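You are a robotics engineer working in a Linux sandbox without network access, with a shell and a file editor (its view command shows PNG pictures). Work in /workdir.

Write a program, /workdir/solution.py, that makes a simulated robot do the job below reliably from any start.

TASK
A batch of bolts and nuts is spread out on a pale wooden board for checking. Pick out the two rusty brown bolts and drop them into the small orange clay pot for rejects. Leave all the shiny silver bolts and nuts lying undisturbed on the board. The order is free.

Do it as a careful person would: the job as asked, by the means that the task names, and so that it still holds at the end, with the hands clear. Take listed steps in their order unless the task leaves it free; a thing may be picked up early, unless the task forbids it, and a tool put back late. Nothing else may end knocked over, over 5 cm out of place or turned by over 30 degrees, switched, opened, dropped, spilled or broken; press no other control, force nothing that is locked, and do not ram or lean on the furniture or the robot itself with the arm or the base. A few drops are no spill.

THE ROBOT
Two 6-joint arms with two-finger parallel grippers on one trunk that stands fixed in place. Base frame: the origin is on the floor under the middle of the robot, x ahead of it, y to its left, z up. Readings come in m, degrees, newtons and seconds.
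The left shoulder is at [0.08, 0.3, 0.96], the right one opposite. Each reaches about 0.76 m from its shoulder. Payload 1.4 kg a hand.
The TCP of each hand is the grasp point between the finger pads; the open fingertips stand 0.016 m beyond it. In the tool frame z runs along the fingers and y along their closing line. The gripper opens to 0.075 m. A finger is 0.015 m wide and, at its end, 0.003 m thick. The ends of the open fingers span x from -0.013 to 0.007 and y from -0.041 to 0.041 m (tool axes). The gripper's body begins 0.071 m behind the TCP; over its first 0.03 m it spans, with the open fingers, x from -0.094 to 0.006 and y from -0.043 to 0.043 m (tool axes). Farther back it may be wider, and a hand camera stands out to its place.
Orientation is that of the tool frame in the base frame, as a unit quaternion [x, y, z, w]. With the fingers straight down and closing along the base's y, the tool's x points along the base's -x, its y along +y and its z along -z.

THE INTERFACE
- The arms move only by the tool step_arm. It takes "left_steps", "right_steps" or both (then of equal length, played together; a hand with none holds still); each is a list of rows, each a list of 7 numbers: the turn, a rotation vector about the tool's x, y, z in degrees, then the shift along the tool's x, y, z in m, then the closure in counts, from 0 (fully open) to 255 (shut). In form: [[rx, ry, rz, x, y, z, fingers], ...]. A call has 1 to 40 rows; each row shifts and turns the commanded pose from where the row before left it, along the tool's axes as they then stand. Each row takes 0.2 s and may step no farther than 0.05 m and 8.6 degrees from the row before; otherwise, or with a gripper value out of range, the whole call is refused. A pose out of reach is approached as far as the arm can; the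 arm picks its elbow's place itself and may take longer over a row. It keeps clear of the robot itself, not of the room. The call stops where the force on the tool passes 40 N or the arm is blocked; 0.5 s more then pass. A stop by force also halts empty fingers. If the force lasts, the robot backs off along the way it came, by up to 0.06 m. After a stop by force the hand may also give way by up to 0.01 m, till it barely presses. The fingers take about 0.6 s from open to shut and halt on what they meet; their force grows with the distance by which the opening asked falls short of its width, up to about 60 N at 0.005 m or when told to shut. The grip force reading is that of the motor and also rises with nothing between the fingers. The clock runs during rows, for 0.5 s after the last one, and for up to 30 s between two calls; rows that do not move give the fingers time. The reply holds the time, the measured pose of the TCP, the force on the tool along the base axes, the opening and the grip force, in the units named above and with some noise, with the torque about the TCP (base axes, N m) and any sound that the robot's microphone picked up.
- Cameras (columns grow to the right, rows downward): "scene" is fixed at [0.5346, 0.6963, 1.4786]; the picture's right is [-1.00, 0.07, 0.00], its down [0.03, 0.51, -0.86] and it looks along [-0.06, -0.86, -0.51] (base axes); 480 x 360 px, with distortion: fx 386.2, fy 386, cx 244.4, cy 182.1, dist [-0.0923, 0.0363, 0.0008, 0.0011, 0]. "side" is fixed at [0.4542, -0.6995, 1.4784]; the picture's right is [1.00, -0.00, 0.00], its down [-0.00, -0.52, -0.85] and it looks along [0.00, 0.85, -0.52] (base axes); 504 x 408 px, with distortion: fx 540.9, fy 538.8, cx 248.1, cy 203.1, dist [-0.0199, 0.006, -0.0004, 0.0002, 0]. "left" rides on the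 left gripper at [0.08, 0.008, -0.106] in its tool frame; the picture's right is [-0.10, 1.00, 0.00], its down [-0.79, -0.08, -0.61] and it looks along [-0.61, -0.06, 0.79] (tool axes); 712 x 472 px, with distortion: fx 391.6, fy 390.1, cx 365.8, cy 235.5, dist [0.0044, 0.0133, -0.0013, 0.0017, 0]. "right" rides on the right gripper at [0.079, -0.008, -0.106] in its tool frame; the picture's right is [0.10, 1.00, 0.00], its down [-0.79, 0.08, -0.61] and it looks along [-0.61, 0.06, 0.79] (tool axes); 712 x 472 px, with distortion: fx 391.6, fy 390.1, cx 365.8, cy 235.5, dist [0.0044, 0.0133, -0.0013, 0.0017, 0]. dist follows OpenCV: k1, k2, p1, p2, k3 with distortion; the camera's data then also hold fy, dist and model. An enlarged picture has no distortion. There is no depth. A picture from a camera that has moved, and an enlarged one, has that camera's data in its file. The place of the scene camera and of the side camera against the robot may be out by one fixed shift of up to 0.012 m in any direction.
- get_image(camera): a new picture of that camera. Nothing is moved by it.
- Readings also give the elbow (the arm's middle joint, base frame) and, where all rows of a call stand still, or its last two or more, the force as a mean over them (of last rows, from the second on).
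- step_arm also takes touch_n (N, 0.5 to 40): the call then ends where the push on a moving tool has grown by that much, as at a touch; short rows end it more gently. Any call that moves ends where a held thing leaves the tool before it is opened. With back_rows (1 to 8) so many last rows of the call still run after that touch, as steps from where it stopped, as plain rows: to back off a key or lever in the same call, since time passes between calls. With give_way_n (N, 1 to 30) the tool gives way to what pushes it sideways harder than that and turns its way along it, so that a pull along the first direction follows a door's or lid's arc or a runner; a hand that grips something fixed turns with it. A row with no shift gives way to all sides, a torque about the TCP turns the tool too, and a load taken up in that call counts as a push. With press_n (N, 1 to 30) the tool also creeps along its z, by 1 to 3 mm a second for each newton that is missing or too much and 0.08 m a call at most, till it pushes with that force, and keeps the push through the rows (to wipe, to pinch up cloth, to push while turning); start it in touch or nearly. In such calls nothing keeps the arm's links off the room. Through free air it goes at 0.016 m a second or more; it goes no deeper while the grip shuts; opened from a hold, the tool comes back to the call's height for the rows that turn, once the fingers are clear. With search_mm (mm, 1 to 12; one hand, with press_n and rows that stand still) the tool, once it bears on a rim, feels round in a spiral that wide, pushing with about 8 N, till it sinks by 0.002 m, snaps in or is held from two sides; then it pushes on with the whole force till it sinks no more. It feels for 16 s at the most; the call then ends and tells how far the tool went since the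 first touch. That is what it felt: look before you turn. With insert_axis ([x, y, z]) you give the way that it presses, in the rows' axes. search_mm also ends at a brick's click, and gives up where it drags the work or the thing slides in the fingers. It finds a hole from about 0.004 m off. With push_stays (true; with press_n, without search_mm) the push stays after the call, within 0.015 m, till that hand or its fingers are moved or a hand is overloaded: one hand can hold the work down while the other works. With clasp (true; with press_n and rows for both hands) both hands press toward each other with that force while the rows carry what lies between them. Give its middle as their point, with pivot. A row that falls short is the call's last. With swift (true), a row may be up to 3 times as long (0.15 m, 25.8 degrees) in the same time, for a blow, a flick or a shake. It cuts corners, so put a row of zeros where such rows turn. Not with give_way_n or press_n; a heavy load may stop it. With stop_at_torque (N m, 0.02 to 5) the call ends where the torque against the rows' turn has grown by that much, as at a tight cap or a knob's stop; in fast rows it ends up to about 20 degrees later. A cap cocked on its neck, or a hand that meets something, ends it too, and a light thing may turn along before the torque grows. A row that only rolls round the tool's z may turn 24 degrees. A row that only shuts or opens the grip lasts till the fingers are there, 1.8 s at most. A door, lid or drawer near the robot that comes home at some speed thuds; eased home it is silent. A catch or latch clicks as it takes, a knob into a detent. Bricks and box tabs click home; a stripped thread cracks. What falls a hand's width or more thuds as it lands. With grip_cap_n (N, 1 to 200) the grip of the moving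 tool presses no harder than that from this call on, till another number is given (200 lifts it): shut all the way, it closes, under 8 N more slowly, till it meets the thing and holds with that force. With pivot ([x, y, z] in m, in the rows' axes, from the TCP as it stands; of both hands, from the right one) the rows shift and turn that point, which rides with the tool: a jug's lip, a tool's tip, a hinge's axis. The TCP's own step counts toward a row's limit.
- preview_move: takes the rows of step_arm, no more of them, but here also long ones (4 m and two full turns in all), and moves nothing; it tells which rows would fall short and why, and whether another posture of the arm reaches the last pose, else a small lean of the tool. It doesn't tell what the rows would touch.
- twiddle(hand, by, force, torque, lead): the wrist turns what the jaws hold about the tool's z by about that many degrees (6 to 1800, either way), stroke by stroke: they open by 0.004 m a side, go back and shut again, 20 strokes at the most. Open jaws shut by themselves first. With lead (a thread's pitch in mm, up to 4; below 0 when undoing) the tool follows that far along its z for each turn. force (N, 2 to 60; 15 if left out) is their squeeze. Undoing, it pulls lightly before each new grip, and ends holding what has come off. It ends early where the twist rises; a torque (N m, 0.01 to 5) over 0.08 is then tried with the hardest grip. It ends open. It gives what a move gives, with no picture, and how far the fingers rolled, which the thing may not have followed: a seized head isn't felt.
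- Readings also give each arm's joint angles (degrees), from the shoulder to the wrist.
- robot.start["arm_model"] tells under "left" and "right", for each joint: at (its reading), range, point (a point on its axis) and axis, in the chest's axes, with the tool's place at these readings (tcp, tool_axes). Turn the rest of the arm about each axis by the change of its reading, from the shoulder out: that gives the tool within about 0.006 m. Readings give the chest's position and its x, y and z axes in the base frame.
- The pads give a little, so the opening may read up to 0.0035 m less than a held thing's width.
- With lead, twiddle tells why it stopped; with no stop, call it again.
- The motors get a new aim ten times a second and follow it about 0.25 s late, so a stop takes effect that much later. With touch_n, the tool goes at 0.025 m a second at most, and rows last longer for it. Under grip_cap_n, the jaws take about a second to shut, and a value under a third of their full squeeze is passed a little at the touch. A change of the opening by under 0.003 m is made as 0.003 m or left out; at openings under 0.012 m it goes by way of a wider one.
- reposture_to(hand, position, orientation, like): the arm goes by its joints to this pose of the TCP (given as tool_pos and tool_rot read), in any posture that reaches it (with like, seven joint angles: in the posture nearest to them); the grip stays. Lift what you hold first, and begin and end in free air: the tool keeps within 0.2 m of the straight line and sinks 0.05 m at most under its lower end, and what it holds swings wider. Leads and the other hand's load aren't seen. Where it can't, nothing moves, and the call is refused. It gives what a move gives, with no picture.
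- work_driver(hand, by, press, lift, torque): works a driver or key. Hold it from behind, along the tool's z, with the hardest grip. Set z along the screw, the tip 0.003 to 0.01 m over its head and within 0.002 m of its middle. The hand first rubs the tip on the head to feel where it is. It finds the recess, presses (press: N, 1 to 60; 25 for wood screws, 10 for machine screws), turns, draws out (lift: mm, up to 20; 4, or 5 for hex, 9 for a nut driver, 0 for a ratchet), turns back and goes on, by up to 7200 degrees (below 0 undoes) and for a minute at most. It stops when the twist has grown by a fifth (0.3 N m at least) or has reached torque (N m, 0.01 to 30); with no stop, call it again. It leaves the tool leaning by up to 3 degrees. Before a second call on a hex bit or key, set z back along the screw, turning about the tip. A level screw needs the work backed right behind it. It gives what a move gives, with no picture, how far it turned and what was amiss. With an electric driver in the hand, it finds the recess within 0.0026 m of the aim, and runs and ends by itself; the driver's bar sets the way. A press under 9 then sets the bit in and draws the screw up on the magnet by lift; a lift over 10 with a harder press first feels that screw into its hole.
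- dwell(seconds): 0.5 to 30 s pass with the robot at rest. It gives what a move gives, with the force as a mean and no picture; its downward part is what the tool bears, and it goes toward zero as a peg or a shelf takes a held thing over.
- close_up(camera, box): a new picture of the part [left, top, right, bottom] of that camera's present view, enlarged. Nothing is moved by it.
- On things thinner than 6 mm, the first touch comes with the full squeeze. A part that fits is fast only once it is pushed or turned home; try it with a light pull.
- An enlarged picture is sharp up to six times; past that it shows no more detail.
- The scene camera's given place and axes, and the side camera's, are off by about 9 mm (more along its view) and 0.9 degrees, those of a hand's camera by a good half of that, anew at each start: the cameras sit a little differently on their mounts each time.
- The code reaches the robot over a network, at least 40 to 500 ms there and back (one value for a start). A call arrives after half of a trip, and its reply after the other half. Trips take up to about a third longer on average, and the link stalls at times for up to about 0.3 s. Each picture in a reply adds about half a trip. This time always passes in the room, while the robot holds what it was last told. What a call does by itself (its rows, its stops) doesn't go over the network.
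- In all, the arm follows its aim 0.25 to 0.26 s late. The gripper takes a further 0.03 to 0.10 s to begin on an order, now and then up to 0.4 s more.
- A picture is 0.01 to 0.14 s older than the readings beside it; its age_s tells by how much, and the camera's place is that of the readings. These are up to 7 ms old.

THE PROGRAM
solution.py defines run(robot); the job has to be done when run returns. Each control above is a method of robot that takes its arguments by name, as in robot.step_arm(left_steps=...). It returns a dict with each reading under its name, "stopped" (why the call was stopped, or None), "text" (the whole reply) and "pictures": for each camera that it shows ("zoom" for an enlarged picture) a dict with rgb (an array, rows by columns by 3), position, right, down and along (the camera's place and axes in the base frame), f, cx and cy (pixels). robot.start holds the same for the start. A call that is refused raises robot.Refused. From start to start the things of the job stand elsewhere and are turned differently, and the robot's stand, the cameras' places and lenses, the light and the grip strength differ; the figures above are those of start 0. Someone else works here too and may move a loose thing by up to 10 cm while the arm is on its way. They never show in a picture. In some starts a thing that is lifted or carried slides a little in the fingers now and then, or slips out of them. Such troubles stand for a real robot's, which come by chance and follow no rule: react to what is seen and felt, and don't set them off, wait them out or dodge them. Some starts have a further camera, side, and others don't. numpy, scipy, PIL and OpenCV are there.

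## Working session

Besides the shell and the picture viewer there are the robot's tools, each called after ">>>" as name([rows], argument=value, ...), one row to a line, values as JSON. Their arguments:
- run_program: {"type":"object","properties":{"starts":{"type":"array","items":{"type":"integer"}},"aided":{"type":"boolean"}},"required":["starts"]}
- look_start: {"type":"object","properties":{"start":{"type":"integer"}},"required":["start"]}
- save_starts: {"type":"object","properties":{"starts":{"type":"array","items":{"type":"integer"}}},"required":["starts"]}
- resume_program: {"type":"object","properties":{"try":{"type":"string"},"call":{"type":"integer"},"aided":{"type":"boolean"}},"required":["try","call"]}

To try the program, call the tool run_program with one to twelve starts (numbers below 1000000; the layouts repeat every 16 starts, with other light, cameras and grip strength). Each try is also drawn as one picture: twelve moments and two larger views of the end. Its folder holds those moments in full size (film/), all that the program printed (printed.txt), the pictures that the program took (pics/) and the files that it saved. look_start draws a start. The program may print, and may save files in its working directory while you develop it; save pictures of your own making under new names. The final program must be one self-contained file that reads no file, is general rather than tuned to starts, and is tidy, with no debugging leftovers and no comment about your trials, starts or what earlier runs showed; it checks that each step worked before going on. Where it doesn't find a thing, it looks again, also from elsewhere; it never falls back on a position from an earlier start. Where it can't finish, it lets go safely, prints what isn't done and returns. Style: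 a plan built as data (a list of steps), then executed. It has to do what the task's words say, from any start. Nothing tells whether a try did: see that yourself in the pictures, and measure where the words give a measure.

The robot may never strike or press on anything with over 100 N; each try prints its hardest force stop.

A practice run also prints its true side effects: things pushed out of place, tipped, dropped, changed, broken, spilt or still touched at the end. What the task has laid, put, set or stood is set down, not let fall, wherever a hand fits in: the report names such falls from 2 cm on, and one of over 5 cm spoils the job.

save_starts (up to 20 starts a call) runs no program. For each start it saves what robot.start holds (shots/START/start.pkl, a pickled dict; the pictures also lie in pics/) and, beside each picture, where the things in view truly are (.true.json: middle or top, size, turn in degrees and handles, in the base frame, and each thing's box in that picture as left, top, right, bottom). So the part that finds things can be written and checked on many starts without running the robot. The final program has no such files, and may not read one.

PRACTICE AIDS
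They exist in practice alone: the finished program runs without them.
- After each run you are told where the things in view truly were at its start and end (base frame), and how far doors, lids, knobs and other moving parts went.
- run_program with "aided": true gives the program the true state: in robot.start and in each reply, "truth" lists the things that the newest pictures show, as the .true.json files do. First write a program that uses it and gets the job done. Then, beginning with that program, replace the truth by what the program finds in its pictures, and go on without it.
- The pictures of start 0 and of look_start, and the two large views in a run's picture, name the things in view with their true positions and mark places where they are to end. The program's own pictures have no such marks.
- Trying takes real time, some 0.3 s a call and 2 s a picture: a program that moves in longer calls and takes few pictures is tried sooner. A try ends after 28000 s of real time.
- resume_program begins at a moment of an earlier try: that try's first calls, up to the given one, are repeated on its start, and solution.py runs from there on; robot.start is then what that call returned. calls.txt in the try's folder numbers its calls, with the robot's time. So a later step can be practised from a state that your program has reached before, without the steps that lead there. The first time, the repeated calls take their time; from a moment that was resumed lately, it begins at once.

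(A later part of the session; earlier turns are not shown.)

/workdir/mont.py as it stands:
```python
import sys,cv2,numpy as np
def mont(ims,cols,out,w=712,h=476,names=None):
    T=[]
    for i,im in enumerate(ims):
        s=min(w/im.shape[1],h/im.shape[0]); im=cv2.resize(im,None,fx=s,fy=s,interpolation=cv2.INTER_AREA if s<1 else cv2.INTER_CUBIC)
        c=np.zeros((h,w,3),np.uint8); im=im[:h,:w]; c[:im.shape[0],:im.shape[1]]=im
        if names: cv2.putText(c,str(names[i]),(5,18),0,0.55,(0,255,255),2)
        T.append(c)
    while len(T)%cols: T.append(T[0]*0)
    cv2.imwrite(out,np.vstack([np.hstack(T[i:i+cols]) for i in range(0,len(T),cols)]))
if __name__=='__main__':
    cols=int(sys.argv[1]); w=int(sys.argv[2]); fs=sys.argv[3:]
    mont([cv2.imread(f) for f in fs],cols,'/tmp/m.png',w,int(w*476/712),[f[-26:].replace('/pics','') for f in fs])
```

```bash
cd /workdir && cat tail.py fault.py mk.sh rep.sh vw.py; ls runs | tail -20
```

```text
# ======== development logging only ========
import pickle as _pk, traceback as _tb
_F = open("log.txt", "w", buffering=1); _V = []; _N = [0]
def _l(*a): print(*a, file=_F)
def _mm(v): return np.round(np.array(v) * 1000, 1).tolist()
_play, _look, _exec, _run = Hand.play, Hand.look, execute, run
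_read = Hand.read
def _r(self, reply):
    _read(self, reply); self._last = reply
Hand.read = _r
_move = Hand.move
def _m(self, goal, pace=0.025):
    try: _move(self, goal, pace)
    finally:
        r = self._last; z = goal.turn.apply([0, 0, 1])
        _l(f"    move {self.name[0]} t{r.get('t')} goal", _mm(goal.tip), "tilt %.0f" % np.degrees(np.arccos(-z[2])), "err", _mm(self.pose.tip - goal.tip), "w", self.width, "F", r.get(self.name + "_contact_force"), "q", r.get(self.name + "_joint angles")[3:5], r["stopped"] or "", [(k, v) for k, v in r.items() if "reach" in k or "sound" in k or "hear" in k] or "")
Hand.move = _m
_sf = Hand.set_fingers
def _s(self, o):
    try: _sf(self, o)
    finally:
        r = self._last; _l("    fingers", o, "w", self.width, "G", r.get(self.name + "_grasp_force"), "tip", _mm(self.pose.tip), r["stopped"] or "", [(k, v) for k, v in r.items() if "sound" in k or "hear" in k] or "")
Hand.set_fingers = _s
def _lk(self):
    p = self.robot.get_image(camera=self.name)["pictures"][self.name]
    _V.append(dict(h=self.name, pic=p, shift=self.shift, colour=self.bench_colour if self.calibrated else None, tip=self.pose.tip, quat=self.pose.turn.as_quat(), width=self.width))
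    _l(f"    look #{len(_V)-1} {self.name}")
    return View(p, self.shift, self.bench_colour)
Hand.look = _lk
def _fmt(x):
    if isinstance(x, Bolt): return f"Bolt{_mm(x.place)} yaw{wrapped(x.yaw):.1f} dr{x.droop:.1f} roll{x.roll:.0f} L{x.length*1e3:.0f}"
    if isinstance(x, Pot): return f"Pot{_mm(x.place)} lean {x.lean_x:.1f} {x.lean_y:.1f}"
    if isinstance(x, Grasp): return f"Grasp{_mm(x.pose.tip)} " + " ".join(f"{k}={v:.3g}" for k, v in x._asdict().items() if k != "pose")
    if isinstance(x, list): return "; ".join(map(_fmt, x))
    if isinstance(x, np.ndarray): return str(_mm(x))
    return str(x)
def _wrap(name):
    f = globals()[name]
    def g(*a, **k):
        r = f(*a, **k); _l("     ", name, getattr(a[0], "name", ""), _fmt(r))
        if _V and name.startswith(("find", "follow")): _V[-1].setdefault("found", []).extend([(type(x).__name__, tuple(x)) for x in (r if isinstance(r, list) else [r]) if isinstance(x, (Bolt, Pot))])
        return r
    globals()[name] = g
for _n in ("find_pot", "find_bolts", "follow_bolt", "choose_grasp", "camera_shift", "find_free_spot"):
    if _n in globals(): _wrap(_n)
_grip = Job.grip
def grip(self):
    follow_bolt(self.hand.look(), self.bolt, self.pot); _grip(self)
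Job.grip = grip
def execute(plan):
    for step in plan:
        _l("STEP", step.action.__name__, [a for a in step.arguments if not isinstance(a, Hand)])
        try: step.action(*step.arguments)
        except Setback as e:
            _l("SETBACK", e); print(f"{step.action.__name__}: {e}"); return False
    return True
def run(robot):
    try: _run(robot)
    except Exception: _l(_tb.format_exc()); raise
    finally: _pk.dump(_V, open("views.pkl", "wb"))

# ======== development only: injected slips ========
_ap = Job.approach_pot; _rng = [None]; _inj = set()
def approach_pot(self):
    if _rng[0] is None: _rng[0] = np.random.default_rng(int(_V[0]["pic"]["rgb"].sum()))
    r, h = _rng[0], self.hand
    if self.dropped not in _inj:
        _inj.add(self.dropped)
        for _ in range(1500):
            f = r.uniform(0.25, 0.7); p = self.bolt.middle + f * (self.pot.place - self.bolt.middle) + [r.uniform(-.03, .03), 0, 0]
            p[2] = self.pot.z + r.uniform(-0.02, 0.02)
            pose = Pose(p, tool_turn(r.choice([-1,1]) * r.uniform(55, 105), r.uniform(15, 55), r.uniform(-30,30)))
            one = Pose(p[None], Rotation.concatenate([pose.turn]))
            if h.arm.reaches(pose)[0] and clear_of_pot(one, self.pot)[0] and p[0] > 0.57: break
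        _l("INJECT", _mm(p)); h.move(pose); h.set_fingers(0.03); h.set_fingers(0)
        self.check_held()
    _ap(self)
Job.approach_pot = approach_pot
#!/bin/sh
cd /workdir && cat main.py tail.py > solution.py && python3 -m py_compile solution.py
#!/bin/sh
# short digest of runs: rep.sh 007
cd /workdir/runs; for d in $(ls -d $1_start* | sort -t t -k3 -n); do echo "== $d"; grep -E "SETBACK|Traceback|Error" $d/log.txt | cut -c1-200; done
import sys,pickle,cv2,numpy as np
from mont import mont
import main as M
def load(run): return pickle.load(open(f'/workdir/runs/{run}/views.pkl','rb'))
def view(e): return M.View(e['pic'],e['shift'],(0,0) if e['colour'] is None else e['colour'])
if __name__=='__main__':
    ims=[];names=[]
    for spec in sys.argv[1:]:
        run,idx=spec.split(':'); V=load(run)
        for i in map(int,idx.split(',')):
            e=V[i]; v=view(e); im=e['pic']['rgb'][...,::-1].copy()
            for n,t in e.get('found',[]):
                m=v.silhouette(getattr(M,n)(*t).parts()); cv2.drawContours(im,cv2.findContours(np.uint8(m),0,1)[0],-1,(0,255,0),1)
            ims.append(im[:280]); names.append(f"{run} #{i} {e['h']}")
    mont(ims,2,'/tmp/m.png',712,280,names)
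010_start5
010_start9
011_start21
011_start27
011_start29
011_start30
011_start32
011_start33
011_start38
011_start40
012_start100002
012_start200004
012_start300006
012_start400007
012_start500009
013_start1000
013_start2001
013_start3004
013_start4010
013_start5012
```

```bash
cd /workdir && sed -n 898,960p main.py; echo ------; grep -vE "^\s+move|^STEP (calibrate|go_to)" runs/013_start4010/log.txt | cut -c1-190 | sed -n 1,140p
```

```text
            spot = find_free_spot(self.hand.look(), self.pot, self.hand, self.idle_hand)
            if spot:
                self.spot = spot
                return

    def lay_down(self):
        """Lower the bolt till it rests on its spot, let go and draw back."""
        hand, spot = self.hand, self.spot
        hand.hover_over(spot)
        self.check_held()
        if hand.lower_to(spot.pose.tip - 0.03 * UP) > 0.065:
            raise Setback("something is in the way on the bench")
        hand.set_fingers(spot.opening)
        self.failures += [(hand, spot.pose)] * 2
        self.bolt = None
        self.rise_clear()

    # Recovering

    def note_setback(self):
        self.detours += 1
        if self.hand.holding:
            self.failed_drops += 1
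        elif self.bolt:
            self.failures.append((self.hand, Pose(self.bolt.middle, self.hand.aim.turn)))
            self.bolt = None

    def rise_clear(self):
        """Bring the working hand up till fingers and camera are above the things on the bench."""
        hand = self.hand
        rim = self.pot.z if self.pot else WORK_HEIGHT + POT_HEIGHT
        rise = rim + 0.04 - hand.pose.tip[2] - min(hand.pose.turn.apply(CAMERA)[2], 0)
        if rise > 0.01:
            hand.aim = pose = hand.pose
            hand.move_above(pose, 0.045, pace=0.01)
            hand.move_above(pose, max(rise + 0.015, 0.06))


def execute(plan):
    """Do the steps in turn; False if one failed its check."""
    for step in plan:
        try:
            step.action(*step.arguments)
        except Setback as setback:
            print(f"{step.action.__name__}: {setback}")
            return False
    return True


def run(robot):
    job = Job(robot)
    while job.outcome is None and job.detours < MAX_DETOURS:
        if not execute(job.next_plan()):
            execute(job.plan_recovery())
    execute(job.plan_ending())
    print(job.outcome or f"Not done: gave up with {job.dropped} of {BOLT_COUNT} rusty bolts in the pot.")
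------
    look #0 left
      camera_shift  [0.4, 1.4, 16.3]
    look #1 left
      camera_shift  [0.5, 1.5, 14.8]
    look #2 right
      camera_shift  [3.9, -3.5, -5.5]
    look #3 right
      camera_shift  [3.9, -3.6, -5.6]
STEP survey []
    look #4 left
      find_pot  Pot[615.2, -26.0, 942.2] lean -0.2 2.6
      find_bolts  Bolt[568.9, 326.1, 891.6] yaw-1.6 dr7.1 roll0 L54; Bolt[588.7, 245.2, 895.2] yaw-0.8 dr6.9 roll-1 L61
    look #5 right
      find_pot  Pot[624.0, -27.8, 943.5] lean -1.7 1.6
      find_bolts  Bolt[610.9, 262.6, 873.8] yaw-2.5 dr5.8 roll-10 L67; Bolt[1704.0, 256.5, 910.7] yaw110.3 dr2.8 roll8 L60
      choose_grasp left Grasp[591.3, 325.5, 881.7] heading=-1.6 tilt=30 opening=0.025 lead=0.00351 cost=0
      choose_grasp left Grasp[611.1, 244.9, 885.3] heading=-0.756 tilt=30 opening=0.025 lead=0.00116 cost=0
      choose_grasp left Grasp[637.5, 262.4, 867.0] heading=-2.52 tilt=40 opening=0.025 lead=0.0031 cost=3.9
STEP inspect_bolt []
    look #6 left
      find_pot  None
      find_bolts  Bolt[573.3, 326.3, 896.9] yaw-0.9 dr7.8 roll-1 L55; Bolt[595.0, 246.6, 898.9] yaw0.2 dr6.5 roll-0 L60
      choose_grasp left Grasp[595.7, 325.9, 887.0] heading=-0.885 tilt=30 opening=0.025 lead=0.00328 cost=0
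STEP hover []
    look #7 left
      follow_bolt  Bolt[574.9, 327.4, 901.9] yaw-1.0 dr7.4 roll-1 L54
STEP line_up []
    look #8 left
      follow_bolt  Bolt[575.9, 328.2, 902.0] yaw-1.0 dr7.1 roll-1 L53
STEP straddle []
STEP grip []
    look #9 left
      follow_bolt  Bolt[576.3, 328.3, 902.7] yaw-1.0 dr7.2 roll-0 L53
    fingers 0 w 0.0097 G 57.0 tip [597.6, 327.8, 894.8]  
STEP lift []
STEP approach_pot []
INJECT [633.9, 212.0, 943.4]
    fingers 0.03 w 0.0298 G 0.1 tip [631.2, 214.6, 944.9]  
    fingers 0 w 0.0 G 44.4 tip [632.8, 214.1, 946.0]  
SETBACK the bolt slipped out
STEP note_setback []
STEP rise_clear []
STEP survey []
    look #10 left
      find_pot  Pot[615.5, -25.7, 943.2] lean -0.3 2.4
      find_bolts  Bolt[589.3, 245.4, 895.9] yaw-0.7 dr6.5 roll10 L60; Bolt[668.3, 223.2, 878.6] yaw-102.9 dr2.9 roll6 L55
    look #11 right
      find_pot  Pot[623.3, -26.6, 943.5] lean -1.8 1.6
      find_bolts  Bolt[610.0, 263.3, 873.9] yaw-2.4 dr5.8 roll-10 L67; Bolt[695.5, 228.0, 857.4] yaw-100.1 dr2.6 roll31 L54; Bolt[1415.9, 198.9, 959.6] yaw-21.0 dr4.2 roll21 L62
      choose_grasp left Grasp[611.7, 245.1, 886.0] heading=-0.683 tilt=30 opening=0.025 lead=0.00133 cost=0
      choose_grasp left Grasp[660.4, 187.0, 875.2] heading=57.1 tilt=35 opening=0.03 lead=-0.0167 cost=7.92
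      choose_grasp left Grasp[643.3, 262.9, 867.1] heading=-2.43 tilt=35 opening=0.025 lead=0.00995 cost=4.31
      choose_grasp left Grasp[691.0, 201.9, 854.6] heading=-68.1 tilt=40 opening=0.033 lead=0.00632 cost=10.3
STEP inspect_bolt []
    look #12 left
      find_pot  Pot[618.3, -18.3, 953.5] lean -0.4 2.5
      find_bolts  Bolt[595.5, 248.5, 900.5] yaw-0.4 dr6.6 roll2 L60; Bolt[675.8, 226.5, 881.4] yaw-95.3 dr7.1 roll42 L55
      choose_grasp left Grasp[617.9, 248.3, 890.6] heading=-0.405 tilt=30 opening=0.025 lead=0.00139 cost=0
STEP hover []
    look #13 left
      follow_bolt  Bolt[599.5, 249.6, 903.2] yaw-0.6 dr7.5 roll1 L62
STEP line_up []
    look #14 left
      follow_bolt  Bolt[600.9, 249.9, 903.2] yaw-0.8 dr7.3 roll-0 L62
STEP straddle []
STEP grip []
    look #15 left
      follow_bolt  Bolt[601.5, 249.3, 903.0] yaw-0.8 dr7.7 roll0 L63
    fingers 0 w 0.0097 G 56.7 tip [624.2, 250.4, 896.8]  
STEP lift []
STEP approach_pot []
    look #16 left
      find_pot  Pot[621.8, -24.6, 951.8] lean -0.2 2.0
STEP hold_over_pot []
STEP centre_over_pot []
    look #17 left
      find_pot  Pot[629.6, -22.8, 951.2] lean 1.7 3.3
    look #18 left
      find_pot  Pot[631.6, -20.1, 951.2] lean 1.8 3.7
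    look #19 left
      find_pot  Pot[631.0, -19.9, 951.0] lean 1.9 3.5
STEP release []
    fingers 0.04 w 0.0397 G 0.1 tip [643.4, -25.9, 978.5]  
STEP survey []
    look #20 left
      find_pot  Pot[616.6, -23.5, 943.1] lean -0.2 2.7
      find_bolts  Bolt[668.2, 225.6, 878.1] yaw-102.2 dr3.4 roll6 L55
    look #21 right
      find_pot  Pot[623.5, -26.8, 943.0] lean -2.0 1.6
      find_bolts  Bolt[693.3, 224.5, 858.7] yaw-99.9 dr2.8 roll36 L54; Bolt[1495.5, 181.8, 948.6] yaw110.9 dr3.5 roll38 L54
      choose_grasp left Grasp[660.7, 189.2, 874.8] heading=57.8 tilt=35 opening=0.03 lead=-0.0165 cost=7.92
      choose_grasp left Grasp[688.9, 198.4, 855.9] heading=-67.9 tilt=40 opening=0.033 lead=0.00648 cost=11.4
STEP inspect_bolt []
    look #22 left
      find_pot  Pot[621.2, -18.6, 954.6] lean -0.2 2.6
      find_bolts  Bolt[682.1, 227.0, 881.2] yaw-100.7 dr3.8 roll9 L56
      choose_grasp left Grasp[675.4, 190.6, 878.5] heading=47.3 tilt=35 opening=0.033 lead=-0.0148 cost=9.64
STEP hover []
    look #23 left
      follow_bolt  Bolt[689.2, 224.9, 880.0] yaw-101.8 dr2.6 roll23 L56
STEP line_up []
    look #24 left
      follow_bolt  Bolt[693.2, 230.4, 878.4] yaw-102.8 dr1.5 roll25 L58
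STEP straddle []
SETBACK the fingers do not get down beside the bolt
STEP note_setback []
STEP rise_clear []
STEP survey []
    look #25 left
      find_pot  Pot[615.6, -25.8, 943.4] lean -0.0 2.8
      find_bolts  Bolt[669.4, 223.2, 877.4] yaw-102.4 dr3.2 roll7 L56
    look #26 right
      find_pot  Pot[623.2, -26.6, 943.5] lean -1.9 1.6
      find_bolts  Bolt[695.7, 228.6, 857.1] yaw-99.8 dr2.7 roll35 L54
      choose_grasp left Grasp[661.8, 186.9, 874.1] heading=57.6 tilt=44 opening=0.03 lead=-0.0165 cost=9.11
      choose_grasp left Grasp[691.4, 202.6, 854.3] heading=-67.8 tilt=40 opening=0.033 lead=0.00639 cost=12.5
STEP inspect_bolt []
    look #27 left
      find_pot  Pot[621.3, -18.2, 954.7] lean -0.0 2.8
      find_bolts  Bolt[683.2, 227.1, 880.5] yaw-100.4 dr4.3 roll12 L56
      choose_grasp left Grasp[676.6, 190.6, 877.7] heading=47.6 tilt=44 opening=0.033 lead=-0.0147 cost=11.4
STEP hover []
    look #28 left
      follow_bolt  Bolt[689.8, 226.2, 878.9] yaw-101.9 dr2.8 roll24 L56
STEP line_up []
    look #29 left
      follow_bolt  Bolt[692.9, 229.1, 878.1] yaw-103.0 dr2.2 roll27 L58
STEP straddle []
SETBACK the fingers do not get down beside the bolt
STEP note_setback []
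STEP rise_clear []
STEP survey []
    look #30 left
      find_pot  Pot[616.1, -25.8, 944.4] lean -0.1 2.9
      find_bolts  Bolt[671.5, 222.9, 876.3] yaw-95.0 dr8.3 roll8 L56
    look #31 right
      find_pot  Pot[623.5, -26.7, 943.3] lean -1.9 1.7
      find_bolts  Bolt[699.4, 232.5, 854.4] yaw-99.7 dr3.0 roll31 L55
      choose_grasp left Grasp[669.6, 200.6, 873.5] heading=-63 tilt=30 opening=0.033 lead=0.00244 cost=10.2
      choose_grasp left Grasp[695.1, 206.5, 851.6] heading=-67.7 tilt=40 opening=0.033 lead=0.00622 cost=12.5
```

```bash
cd /workdir && ls runs/013_start4010 runs/013_start4010/film | head -40
```

```text
runs/013_start4010:
calls.txt
film
film.png
log.txt
pics
printed.txt
solution.py
views.pkl

runs/013_start4010/film:
00_0s.png
01_26s.png
02_48s.png
03_74s.png
04_99s.png
05_127s.png
06_163s.png
07_205s.png
08_261s.png
09_327s.png
10_406s.png
11_487s.png
```

```bash
cd /workdir && python3 vw.py 013_start4010:22,23,24,27,29,30 && cp /tmp/m.png /tmp/m1.png; awk '/look #22/,/look #25/' runs/013_start4010/log.txt | cut -c1-200
```

```text
    look #22 left
      find_pot  Pot[621.2, -18.6, 954.6] lean -0.2 2.6
      find_bolts  Bolt[682.1, 227.0, 881.2] yaw-100.7 dr3.8 roll9 L56
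      choose_grasp left Grasp[675.4, 190.6, 878.5] heading=47.3 tilt=35 opening=0.033 lead=-0.0148 cost=9.64
STEP hover []
    move l t118.3 goal [645.8, 195.8, 968.5] tilt 41 err [1.6, -2.7, 2.1] w 0.033 F [1.0, 0.6, 1.8] q [44.0, 51.6]  
    move l t120.2 goal [670.6, 185.4, 923.5] tilt 41 err [0.5, -3.1, 3.1] w 0.033 F [-4.8, 1.4, -0.9] q [37.3, 50.0]  
    look #23 left
      follow_bolt  Bolt[689.2, 224.9, 880.0] yaw-101.8 dr2.6 roll23 L56
STEP line_up []
    move l t122.0 goal [670.6, 185.4, 898.1] tilt 41 err [2.0, -3.5, 0.5] w 0.033 F [3.8, -1.2, 1.2] q [46.1, 42.2]  
    move l t123.2 goal [679.0, 191.4, 900.5] tilt 42 err [-0.8, -6.6, -3.1] w 0.033 F [-3.5, 0.6, -0.3] q [47.0, 40.1]  
    move l t124.3 goal [682.3, 194.8, 903.9] tilt 43 err [-0.1, -7.4, -4.0] w 0.033 F [1.9, -0.7, 0.4] q [47.0, 39.2]  
    look #24 left
      follow_bolt  Bolt[693.2, 230.4, 878.4] yaw-102.8 dr1.5 roll25 L58
STEP straddle []
    move l t125.7 goal [682.3, 194.8, 900.6] tilt 43 err [-1.1, -6.7, -6.1] w 0.033 F [3.1, -1.9, 0.4] q [48.3, 38.2]  
    move l t126.8 goal [685.9, 199.4, 901.6] tilt 43 err [-2.3, -6.3, -8.1] w 0.033 F [2.5, -1.3, -0.9] q [48.8, 37.3]  
    move l t128.1 goal [686.9, 199.4, 890.5] tilt 44 err [2.4, -4.7, 4.3] w 0.033 F [-1.6, -0.1, 1.7] q [49.4, 35.4]  
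SETBACK the fingers do not get down beside the bolt
STEP note_setback []
STEP rise_clear []
    move l t130.0 goal [679.4, 196.4, 939.8] tilt 44 err [-1.3, -0.2, -21.2] w 0.033 F [1.5, -0.3, -2.6] q [45.1, 42.7]  
    move l t132.1 goal [649.8, 201.3, 1009.6] tilt 44 err [0.7, 0.2, -18.4] w 0.033 F [2.3, -0.8, -1.3] q [41.2, 53.3]  
STEP survey []
    move l t135.9 goal [431.7, 221.0, 1080.0] tilt 28 err [3.0, 0.8, -10.4] w 0.0746 F [-2.7, 0.9, -6.1] q [65.1, 74.4]  
    look #25 left
```

View /tmp/m1.png

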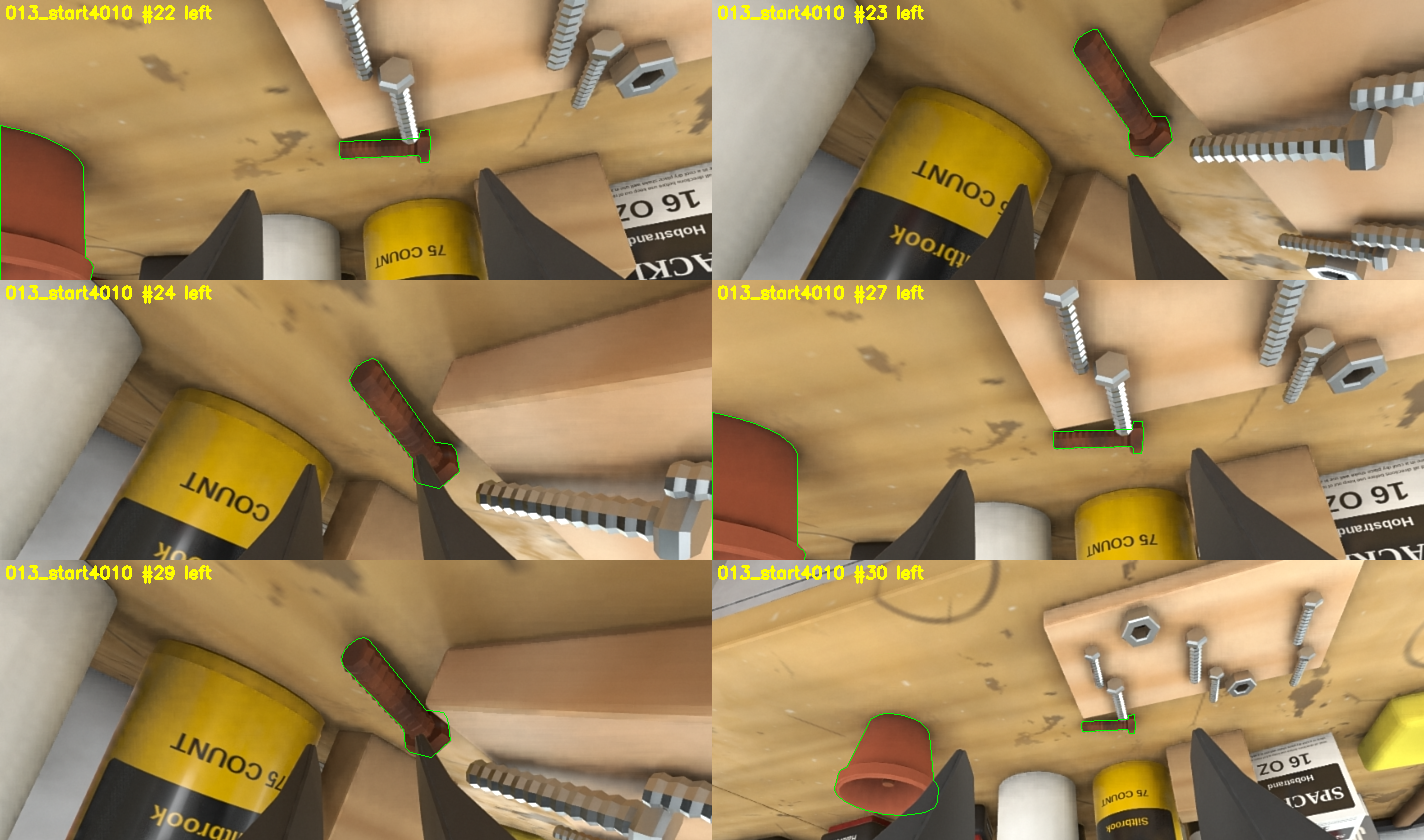

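View /workdir/runs/013_start4010/film.png

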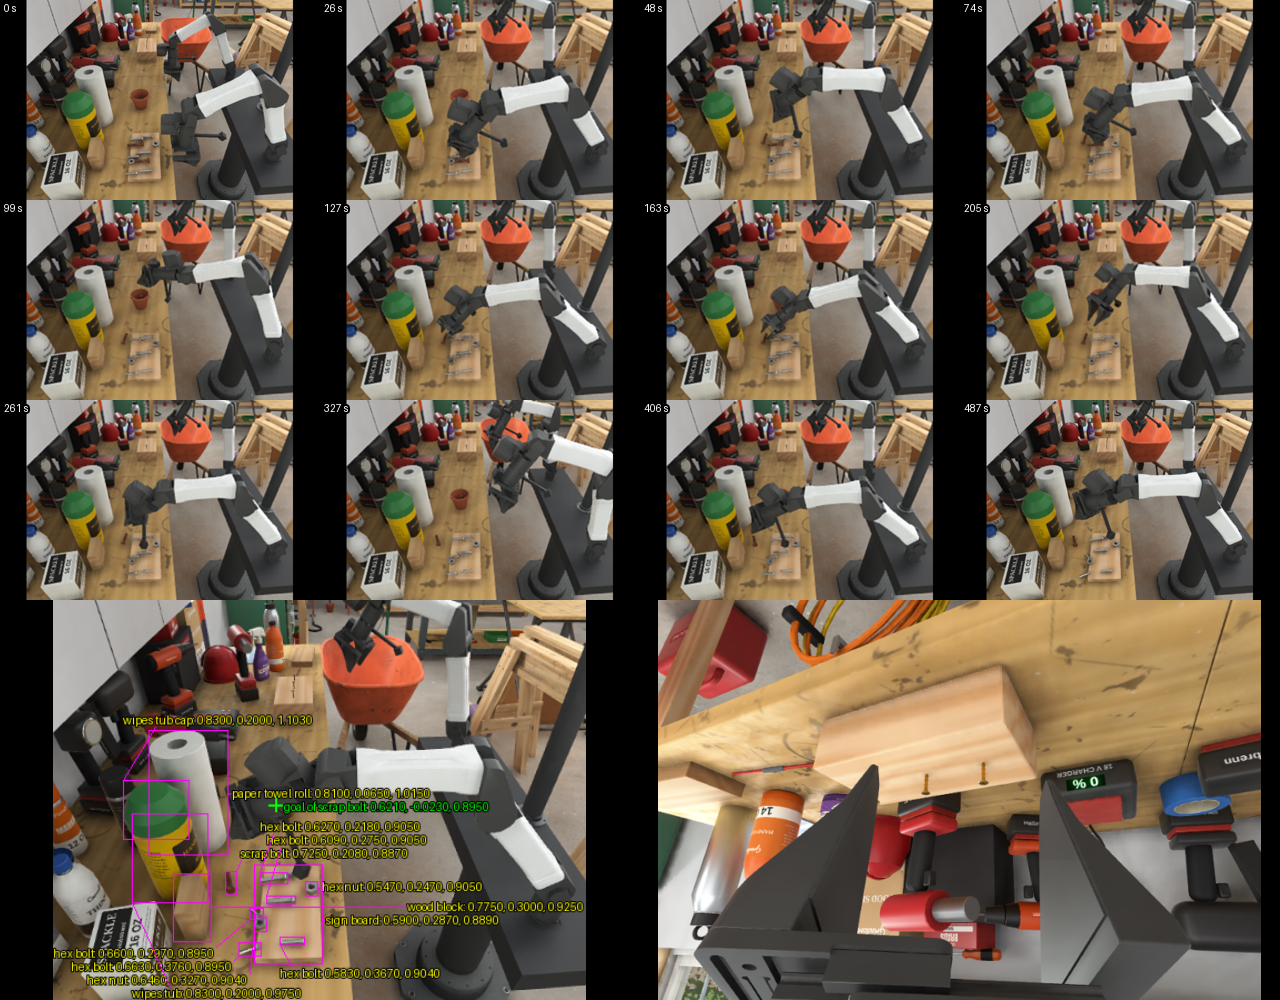

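```bash
cd /workdir && awk '/look #30/,0' runs/013_start4010/log.txt | grep -E "look #|SETBACK|follow_bolt|fingers|STEP (inspect)|choose_grasp" | awk '/STEP inspect/{f=1} /STEP survey/{f=0} {print}' | cut -c1-150 | grep -vE "^\s+look #[0-9]+ right" | sed -n 1,110p
```

```text
    look #30 left
      choose_grasp left Grasp[669.6, 200.6, 873.5] heading=-63 tilt=30 opening=0.033 lead=0.00244 cost=10.2
      choose_grasp left Grasp[695.1, 206.5, 851.6] heading=-67.7 tilt=40 opening=0.033 lead=0.00622 cost=12.5
STEP inspect_bolt []
    look #32 left
      choose_grasp left Grasp[677.7, 190.0, 874.6] heading=47.9 tilt=56 opening=0.033 lead=-0.0146 cost=13
    look #33 left
      follow_bolt  Bolt[690.9, 226.4, 880.0] yaw-101.4 dr3.4 roll30 L55
    look #34 left
      follow_bolt  Bolt[693.1, 230.8, 880.8] yaw-102.8 dr2.8 roll29 L57
SETBACK the fingers do not get down beside the bolt
    look #35 left
      choose_grasp left Grasp[666.0, 194.3, 872.5] heading=-69.5 tilt=30 opening=0.033 lead=0.0102 cost=9.51
      choose_grasp left Grasp[694.2, 205.3, 851.5] heading=-67.7 tilt=40 opening=0.033 lead=0.00624 cost=12.5
STEP inspect_bolt []
    look #37 left
      choose_grasp left Grasp[675.9, 190.4, 877.1] heading=57.6 tilt=46 opening=0.03 lead=-0.0164 cost=11.9
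    look #38 left
      follow_bolt  Bolt[691.9, 228.0, 879.1] yaw-103.3 dr1.8 roll26 L58
    look #39 left
      follow_bolt  Bolt[693.2, 231.9, 879.0] yaw-103.9 dr0.8 roll26 L60
SETBACK the fingers do not get down beside the bolt
    look #40 left
      choose_grasp left Grasp[671.0, 191.9, 867.7] heading=-70.5 tilt=35 opening=0.033 lead=0.0114 cost=11.3
      choose_grasp left Grasp[693.1, 204.8, 853.0] heading=-67.3 tilt=40 opening=0.033 lead=0.00632 cost=12.5
STEP inspect_bolt []
    look #42 left
      choose_grasp left Grasp[679.2, 200.1, 877.6] heading=-68 tilt=42 opening=0.033 lead=0.00657 cost=10.5
    look #43 left
      follow_bolt  Bolt[689.9, 224.3, 882.5] yaw-99.7 dr4.2 roll28 L56
    look #44 left
      follow_bolt  Bolt[690.8, 220.6, 881.5] yaw-100.5 dr3.7 roll28 L55
    look #45 left
      follow_bolt  Bolt[691.9, 221.1, 880.9] yaw-97.9 dr3.7 roll29 L55
    fingers 0 w 0.0 G 40.5 tip [690.3, 193.2, 883.6]  
    fingers 0.033 w 0.0329 G 0.0 tip [690.5, 193.5, 882.9]  
SETBACK the fingers did not close on the bolt
    look #46 left
      choose_grasp left Grasp[684.0, 199.7, 872.4] heading=-52 tilt=35 opening=0.033 lead=0.00417 cost=12.6
      choose_grasp left Grasp[708.3, 203.9, 853.7] heading=-55.6 tilt=40 opening=0.033 lead=0.00613 cost=13.4
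STEP inspect_bolt []
    look #48 left
      choose_grasp left Grasp[694.5, 201.8, 879.7] heading=-51.3 tilt=40 opening=0.033 lead=0.00587 cost=9.92
    look #49 left
      follow_bolt  Bolt[701.1, 227.0, 881.0] yaw-87.1 dr5.6 roll27 L57
    look #50 left
      follow_bolt  Bolt[702.6, 223.5, 880.6] yaw-87.4 dr5.2 roll27 L58
    look #51 left
      follow_bolt  Bolt[703.6, 223.5, 880.5] yaw-86.6 dr4.8 roll30 L57
    fingers 0 w 0.0 G 44.1 tip [708.2, 194.7, 884.2]  
    fingers 0.033 w 0.033 G 0.1 tip [708.0, 194.8, 883.8]  
SETBACK the fingers did not close on the bolt
    look #52 left
      choose_grasp left Grasp[707.2, 194.7, 865.2] heading=-70.9 tilt=56 opening=0.025 lead=0.0166 cost=13.6
      choose_grasp left Grasp[723.2, 210.7, 853.2] heading=-50.4 tilt=44 opening=0.03 lead=0.00838 cost=12.7
STEP inspect_bolt []
    look #54 left
      choose_grasp left Grasp[720.4, 199.5, 867.1] heading=-37.1 tilt=56 opening=0.033 lead=0.0135 cost=9.19
    look #55 left
      follow_bolt  Bolt[710.1, 232.2, 882.4] yaw-73.0 dr4.8 roll30 L56
SETBACK the hand does not settle
    look #56 left
      choose_grasp left Grasp[707.8, 198.7, 866.2] heading=-61.3 tilt=50 opening=0.0275 lead=0.0119 cost=17
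      choose_grasp left Grasp[727.8, 209.0, 850.7] heading=-61.5 tilt=52 opening=0.0275 lead=0.0133 cost=15
STEP inspect_bolt []
    look #58 left
      choose_grasp left Grasp[721.6, 204.0, 874.0] heading=-59.1 tilt=50 opening=0.0275 lead=0.0111 cost=13.3
    look #59 left
      follow_bolt  Bolt[714.2, 230.9, 881.2] yaw-72.9 dr5.3 roll-32 L58
SETBACK the pose is out of reach
    look #60 left
      choose_grasp left Grasp[713.7, 204.6, 868.6] heading=-50.4 tilt=44 opening=0.03 lead=0.00819 cost=16.5
      choose_grasp left Grasp[734.1, 197.5, 856.9] heading=-61.1 tilt=56 opening=0.0275 lead=0.0169 cost=16.2
STEP inspect_bolt []
    look #62 left
      choose_grasp left Grasp[728.2, 208.4, 875.2] heading=-37.9 tilt=46 opening=0.033 lead=0.00784 cost=12.4
    look #63 left
      follow_bolt  Bolt[722.6, 235.9, 881.6] yaw-73.6 dr5.1 roll27 L55
    look #64 left
      follow_bolt  Bolt[724.5, 235.6, 880.9] yaw-73.9 dr4.9 roll31 L55
SETBACK the fingers do not get down beside the bolt
    look #65 left
      choose_grasp left Grasp[721.1, 194.7, 866.5] heading=-50.5 tilt=46 opening=0.03 lead=0.0175 cost=18.9
      choose_grasp left Grasp[731.0, 198.8, 856.2] heading=-37.8 tilt=52 opening=0.033 lead=0.0121 cost=18.5
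STEP inspect_bolt []
    look #67 left
      choose_grasp left Grasp[732.1, 203.6, 872.0] heading=-37.9 tilt=54 opening=0.033 lead=0.0122 cost=13.8
    look #68 left
      follow_bolt  Bolt[724.5, 234.8, 881.6] yaw-72.9 dr5.2 roll29 L57
    look #69 left
      follow_bolt  Bolt[724.9, 234.8, 881.4] yaw-74.4 dr4.6 roll29 L54
SETBACK the fingers do not get down beside the bolt
    look #70 left
      choose_grasp left Grasp[717.6, 200.8, 867.3] heading=-60.6 tilt=50 opening=0.0275 lead=0.0119 cost=19.6
      choose_grasp left Grasp[730.2, 203.5, 858.9] heading=-38.9 tilt=46 opening=0.033 lead=0.00871 cost=20.1
STEP inspect_bolt []
    look #72 left
      choose_grasp left Grasp[732.2, 203.5, 872.1] heading=-37.8 tilt=54 opening=0.033 lead=0.0122 cost=15.9
    look #73 left
      follow_bolt  Bolt[724.4, 233.4, 881.4] yaw-73.4 dr4.9 roll31 L56
    look #74 left
      follow_bolt  Bolt[724.5, 233.1, 881.4] yaw-74.7 dr4.4 roll30 L54
SETBACK the fingers do not get down beside the bolt
```

```bash
cd /workdir && for r in 011_start21 011_start30 011_start38 012_start300006; do echo == $r; awk '/STEP straddle/{f=1} /STEP grip/{f=0} /STEP lay_down/{f=1} /fingers/{f=0} f' runs/$r/log.txt | cut -c1-140; done | sed -n 1,90p
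```

```text
== 011_start21
STEP straddle []
    move l t27.8 goal [652.2, 117.6, 904.8] tilt 45 err [0.8, 0.7, 8.5] w 0.0247 F [-0.2, -0.7, 0.8] q [51.9, 33.0]  
    move l t28.8 goal [653.5, 119.2, 904.0] tilt 45 err [-0.3, -0.2, 4.3] w 0.0247 F [0.6, -1.3, 1.5] q [53.3, 31.6]  
    move l t30.0 goal [654.2, 119.8, 894.6] tilt 46 err [-0.3, -1.3, 7.6] w 0.0247 F [0.5, -1.0, 2.0] q [55.1, 29.6]  
    move l t30.9 goal [654.5, 120.7, 889.7] tilt 46 err [0.3, -2.2, 9.7] w 0.0247 F [1.0, -0.7, 1.0] q [55.9, 28.6]  
    move l t31.9 goal [654.5, 120.7, 886.9] tilt 46 err [-0.9, -1.8, 7.7] w 0.0247 F [0.5, -0.1, 0.5] q [57.0, 27.7]  
STEP lay_down []
    move l t56.3 goal [541.9, -57.9, 952.4] tilt 46 err [-4.0, 0.6, -3.2] w 0.0097 F [-5.9, 4.6, -2.3] q [56.3, 36.0]  
    move l t58.1 goal [573.3, -67.9, 917.4] tilt 46 err [-3.6, -4.2, 0.2] w 0.0097 F [-5.0, 3.8, -0.8] q [43.6, 37.1]  
    move l t59.2 goal [579.5, -66.6, 904.4] tilt 47 err [-0.3, -6.1, 2.7] w 0.0097 F [7.4, -6.4, 1.1] q [46.4, 32.3]  
    move l t60.4 goal [580.0, -65.0, 891.4] tilt 47 err [-0.4, -7.3, 3.7] w 0.0097 F [-3.7, 2.5, 0.0] q [49.2, 29.4]  
    move l t61.6 goal [580.2, -63.6, 878.4] tilt 47 err [-1.8, -7.5, 3.7] w 0.0097 F [0.3, -1.8, 1.3] q [52.4, 26.6]  
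    move l t62.8 goal [581.2, -62.9, 865.4] tilt 47 err [3.2, -10.7, 13.4] w 0.0097 F [0.4, -2.0, 3.1] q [53.9, 23.2]  
    move l t64.0 goal [578.6, -60.7, 852.4] tilt 47 err [11.3, -17.5, 26.7] w 0.0097 F [1.3, -1.4, 4.2] q [56.9, 17.9]  
STEP straddle []
    move r t93.2 goal [588.4, -62.8, 921.9] tilt 48 err [-1.3, -0.1, -7.9] w 0.0248 F [4.9, 4.0, 1.5] q [48.9, 48.5]  
    move r t94.2 goal [587.0, -66.3, 919.2] tilt 48 err [-0.8, -0.2, -2.9] w 0.0248 F [5.4, 3.9, 0.7] q [48.7, 49.4]  
    move r t95.4 goal [586.6, -66.5, 906.2] tilt 48 err [-1.3, 0.4, -5.8] w 0.0248 F [1.6, 2.7, 0.7] q [51.4, 46.8]  
    move r t96.4 goal [586.8, -66.9, 901.4] tilt 47 err [-1.4, 0.9, -5.5] w 0.0248 F [4.7, 3.7, 0.7] q [52.3, 45.8]  
    move r t97.4 goal [586.8, -66.9, 899.4] tilt 47 err [-1.1, 1.2, -5.6] w 0.0247 F [6.2, 5.1, 1.3] q [52.8, 45.2]  
STEP straddle []
    move l t135.7 goal [691.8, 29.6, 927.4] tilt 59 err [-3.4, 8.7, -14.8] w 0.0274 F [1.6, -0.3, 1.2] q [45.1, 20.3]  
    move l t136.8 goal [692.5, 28.8, 914.4] tilt 60 err [-4.0, 8.7, -12.1] w 0.0274 F [1.6, -0.5, 1.5] q [47.7, 17.5]  
    move l t137.8 goal [693.2, 28.5, 909.0] tilt 60 err [-4.7, 9.0, -15.2] w 0.0274 F [-0.2, 0.6, 2.0] q [50.3, 14.8]  
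== 011_start30
STEP straddle []
    move r t29.4 goal [632.8, 9.1, 920.0] tilt 55 err [-0.5, 0.9, 5.5] w 0.0248 F [2.0, 1.6, 1.7] q [47.8, 27.0]  
    move r t30.4 goal [635.2, 6.7, 917.1] tilt 55 err [-1.1, 2.3, 3.0] w 0.0248 F [1.9, 2.5, 1.6] q [49.1, 25.4]  
    move r t31.4 goal [636.0, 5.2, 919.1] tilt 55 err [-0.9, 1.4, 0.8] w 0.0248 F [0.2, 0.3, 0.4] q [49.2, 25.4]  
    move r t32.6 goal [635.9, 5.6, 908.3] tilt 55 err [-0.8, 1.6, 5.4] w 0.0248 F [1.3, 1.4, 1.0] q [50.7, 23.7]  
    move r t33.6 goal [635.8, 5.6, 902.1] tilt 55 err [-1.2, 1.5, 2.5] w 0.0248 F [3.3, 2.4, 1.4] q [52.8, 21.6]  
STEP straddle []
    move r t72.0 goal [607.9, 92.0, 929.0] tilt 54 err [-2.8, 0.1, 0.4] w 0.0253 F [1.3, 1.2, 0.7] q [45.7, 26.0]  
    move r t73.0 goal [609.7, 89.3, 926.3] tilt 54 err [-2.7, 2.0, 3.9] w 0.0253 F [1.8, 1.9, 2.2] q [45.8, 25.5]  
    move r t74.0 goal [609.7, 87.4, 922.9] tilt 54 err [-1.7, 1.7, 3.7] w 0.0253 F [1.7, 2.3, 0.6] q [46.5, 25.0]  
    move r t75.2 goal [609.1, 87.4, 910.2] tilt 54 err [-1.6, 1.3, 2.4] w 0.0253 F [2.1, 2.6, 1.4] q [49.6, 22.1]  
    move r t76.2 goal [609.1, 87.4, 908.0] tilt 54 err [-0.8, 1.6, 3.0] w 0.0253 F [4.1, 4.1, 1.7] q [50.2, 21.3]  
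    move r t77.2 goal [609.1, 87.4, 906.0] tilt 54 err [-1.2, 1.1, 2.9] w 0.0253 F [1.4, 1.7, 1.1] q [50.5, 21.2]  
== 011_start38
STEP straddle []
    move l t27.5 goal [647.9, 264.8, 911.2] tilt 37 err [-1.0, -2.2, 1.5] w 0.0246 F [4.6, -0.9, 1.3] q [50.1, 43.0]  
    move l t28.5 goal [649.9, 266.3, 910.5] tilt 38 err [-0.9, -3.5, 1.8] w 0.0246 F [3.3, -1.1, 1.1] q [50.3, 42.3]  
    move l t29.7 goal [649.9, 267.2, 897.6] tilt 38 err [-0.3, -2.9, 3.6] w 0.0246 F [1.6, 0.2, 2.6] q [53.4, 39.2]  
    move l t30.8 goal [649.6, 267.2, 893.0] tilt 38 err [0.1, -2.9, 4.5] w 0.0246 F [1.5, -0.7, 1.7] q [54.3, 38.3]  
    move l t31.8 goal [649.6, 267.2, 891.0] tilt 38 err [-0.2, -2.6, 3.3] w 0.0246 F [2.1, -0.6, 1.3] q [55.1, 37.6]  
STEP straddle []
    move l t68.8 goal [676.8, 181.2, 909.3] tilt 45 err [0.2, 2.8, 3.0] w 0.0252 F [3.8, -0.5, 1.3] q [47.7, 34.5]  
    move l t70.1 goal [678.4, 180.4, 896.3] tilt 45 err [0.7, 2.6, 3.3] w 0.0252 F [3.5, 0.0, 1.4] q [51.2, 30.5]  
    move l t71.1 goal [678.7, 180.2, 892.7] tilt 46 err [0.1, 2.6, 4.5] w 0.0252 F [2.5, -0.6, 1.4] q [51.8, 29.9]  
    move l t72.1 goal [678.7, 180.2, 890.7] tilt 46 err [0.3, 2.5, 5.4] w 0.0252 F [2.0, 0.1, 1.9] q [52.2, 29.5]  
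    move l t73.2 goal [678.7, 180.2, 888.7] tilt 46 err [1.1, 2.3, 7.2] w 0.0252 F [0.2, 0.6, 2.1] q [52.3, 29.2]  
    move l t74.2 goal [678.7, 180.2, 886.7] tilt 46 err [1.6, 2.1, 8.8] w 0.0252 F [1.8, -0.3, 2.2] q [52.5, 28.8]  
== 012_start300006
STEP straddle []
    move l t33.3 goal [650.2, 261.7, 917.4] tilt 38 err [-1.8, 1.1, -4.9] w 0.0245 F [-4.0, 0.6, -1.8] q [49.6, 43.0]  
    move l t34.6 goal [651.3, 261.4, 904.4] tilt 38 err [-0.0, 1.5, 4.2] w 0.0245 F [2.3, 1.2, 1.1] q [51.0, 41.0]  
    move l t36.1 goal [650.7, 261.0, 893.8] tilt 38 err [0.3, 1.9, 4.7] w 0.0245 F [1.4, 0.0, 0.0] q [53.7, 38.5]  
    move l t37.2 goal [650.3, 260.6, 890.8] tilt 37 err [0.5, 1.8, 5.3] w 0.0245 F [-4.9, 0.4, 0.3] q [54.2, 38.1]  
    move l t38.4 goal [650.3, 260.6, 888.8] tilt 37 err [0.7, 1.4, 7.4] w 0.0245 F [1.0, -0.4, 0.1] q [54.3, 37.9]  
    move l t39.5 goal [650.3, 260.6, 886.8] tilt 37 err [1.6, 1.5, 8.2] w 0.0245 F [0.9, 0.6, 0.6] q [54.6, 37.4]  
STEP straddle []
    move l t81.3 goal [579.7, 54.4, 895.2] tilt 37 err [0.2, -3.7, 0.1] w 0.0248 F [-0.7, -0.2, 0.2] q [61.3, 35.6]  
    move l t82.5 goal [584.5, 56.5, 894.4] tilt 37 err [-0.6, -6.2, 3.1] w 0.0248 F [5.9, -3.9, 2.6] q [61.2, 34.8]  
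    move l t83.6 goal [585.7, 59.0, 891.6] tilt 37 err [0.5, -5.0, 3.8] w 0.0248 F [-8.0, 3.4, -0.8] q [61.6, 34.2]  
    move l t85.0 goal [585.1, 58.5, 878.6] tilt 38 err [1.1, -4.4, 5.3] w 0.0248 F [-0.3, -1.0, 1.7] q [64.5, 31.1]  
    move l t86.2 goal [584.5, 57.9, 873.8] tilt 38 err [1.1, -3.9, 6.6] w 0.0248 F [0.2, -0.8, 0.8] q [65.3, 30.3]  
    move l t87.3 goal [584.5, 57.9, 871.7] tilt 38 err [1.7, -4.0, 6.9] w 0.0248 F [0.9, 0.2, 1.5] q [65.7, 29.7]  
STEP straddle []
    move l t129.8 goal [677.6, 186.2, 907.5] tilt 46 err [0.6, -4.7, 3.4] w 0.0255 F [0.4, -0.3, 0.8] q [53.1, 29.2]  
    move l t131.0 goal [681.5, 188.2, 906.8] tilt 47 err [0.1, -5.8, 3.9] w 0.0255 F [-7.3, 0.9, -0.7] q [53.1, 28.3]  
    move l t132.3 goal [682.1, 189.0, 893.8] tilt 47 err [1.7, -6.3, 6.1] w 0.0255 F [-0.5, -0.4, 1.9] q [56.5, 24.3]  
    move l t133.5 goal [681.3, 189.7, 888.8] tilt 47 err [2.3, -7.0, 7.7] w 0.0255 F [1.4, -0.4, 2.1] q [57.5, 23.2]  
    move l t134.6 goal [681.3, 189.7, 886.4] tilt 47 err [2.7, -6.9, 9.4] w 0.0255 F [-0.7, -0.3, 1.9] q [57.7, 22.8]  
    move l t135.8 goal [681.3, 189.7, 884.4] tilt 47 err [1.7, -6.6, 7.5] w 0.0255 F [-0.6, -1.2, 1.6] q [58.5, 22.2]  
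STEP straddle []
    move r t177.9 goal [602.2, 55.5, 891.0] tilt 49 err [-1.0, 1.9, 7.8] w 0.0245 F [-2.2, -1.7, 1.0] q [50.6, 25.6]  
    move r t179.1 goal [605.9, 53.9, 887.1] tilt 50 err [-2.0, 3.1, 4.5] w 0.0245 F [1.6, 2.2, 1.9] q [53.2, 22.3]  
    move r t180.3 goal [607.2, 52.7, 889.7] tilt 50 err [-1.9, 2.5, 1.9] w 0.0245 F [-0.6, 0.1, 0.2] q [53.1, 22.4]  
    move r t181.7 goal [607.2, 53.0, 879.3] tilt 50 err [-0.9, 2.1, 6.4] w 0.0245 F [1.9, 1.7, 1.3] q [55.0, 20.0]  
    move r t182.8 goal [606.7, 53.3, 873.3] tilt 50 err [-0.0, 1.1, 8.4] w 0.0245 F [5.3, 3.7, 2.6] q [56.1, 18.9]  
    move r t183.9 goal [606.7, 53.3, 870.3] tilt 50 err [-0.2, 1.6, 5.0] w 0.0245 F [0.9, -0.1, 1.4] q [57.7, 17.0]  
```

```bash
cd /workdir && grep -E "look #|SETBACK|INJECT|find_bolts|STEP (inspect|survey)" runs/013_start2001/log.txt | cut -c1-170 | sed -n 1,50p; echo; grep -E "look #|SETBACK|INJECT|find_bolts|choose_grasp|STEP (inspect|survey)" runs/013_start3004/log.txt | cut -c1-170 | tail -32
```

```text
    look #0 left
    look #1 left
    look #2 right
    look #3 right
STEP survey []
    look #4 left
      find_bolts  Bolt[578.0, 2.8, 901.5] yaw-1.0 dr4.1 roll3 L58; Bolt[594.2, -68.4, 907.1] yaw-0.9 dr4.9 roll-0 L64
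    look #5 right
      find_bolts  Bolt[608.3, -78.7, 914.6] yaw-0.5 dr3.5 roll-0 L64; Bolt[589.3, 7.2, 908.9] yaw0.4 dr4.7 roll-0 L58
STEP inspect_bolt []
    look #6 left
      find_bolts  Bolt[578.7, -2.9, 908.5] yaw-0.8 dr3.6 roll-1 L58; Bolt[598.8, -78.8, 911.8] yaw-1.3 dr4.5 roll-1 L65
    look #7 left
    look #8 left
    look #9 left
INJECT [578.7, -93.3, 965.2]
SETBACK the bolt slipped out
STEP survey []
    look #10 left
      find_bolts  Bolt[554.6, -37.7, 929.8] yaw2.1 dr1.1 roll-8 L69
    look #11 right
      find_bolts  
STEP inspect_bolt []
    look #12 right
      find_bolts  
SETBACK no rusty bolt lies there
STEP survey []
    look #13 right
      find_bolts  
    look #14 left
      find_bolts  Bolt[558.1, -43.0, 926.8] yaw1.8 dr1.4 roll49 L68
STEP inspect_bolt []
    look #15 right
      find_bolts  
SETBACK no rusty bolt lies there
STEP survey []
    look #16 right
      find_bolts  
    look #17 left
      find_bolts  Bolt[559.0, -48.2, 923.7] yaw4.0 dr0.3 roll-2 L69
STEP inspect_bolt []
    look #18 left
      find_bolts  
SETBACK no rusty bolt lies there
STEP survey []
    look #19 left
      find_bolts  
    look #20 right
      find_bolts  
    look #21 left

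    look #45 right
      find_bolts  Bolt[631.6, -306.1, 887.8] yaw42.1 dr5.1 roll31 L66
    look #46 right
      find_bolts  Bolt[632.5, -302.1, 887.6] yaw42.7 dr4.9 roll29 L66
      choose_grasp right None
SETBACK the right hand cannot take the bolt
STEP survey []
    look #47 right
      find_bolts  Bolt[637.7, -304.2, 888.0] yaw42.2 dr4.9 roll28 L66
    look #48 left
      find_bolts  Bolt[671.0, -329.8, 899.8] yaw47.2 dr1.9 roll6 L69
      choose_grasp right None
      choose_grasp right None
STEP inspect_bolt []
    look #49 right
      find_bolts  Bolt[632.3, -305.7, 887.8] yaw41.9 dr5.5 roll30 L67
      choose_grasp right None
SETBACK the right hand cannot take the bolt
STEP survey []
    look #50 right
      find_bolts  Bolt[637.3, -304.3, 887.4] yaw42.1 dr5.0 roll28 L67
    look #51 left
      find_bolts  Bolt[671.5, -330.1, 899.3] yaw46.5 dr1.9 roll6 L69
      choose_grasp right None
      choose_grasp right None
STEP inspect_bolt []
    look #52 right
      find_bolts  Bolt[631.5, -306.2, 888.0] yaw41.7 dr5.6 roll30 L66
    look #53 right
      find_bolts  Bolt[632.8, -302.4, 887.0] yaw42.4 dr5.2 roll29 L67
      choose_grasp right None
SETBACK the right hand cannot take the bolt
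```

```bash
cd /workdir && python3 vw.py 013_start2001:10,11,12,18 013_start3004:45,46,47,48 && cp /tmp/m.png /tmp/m1.png
```

```text
(no output)
```

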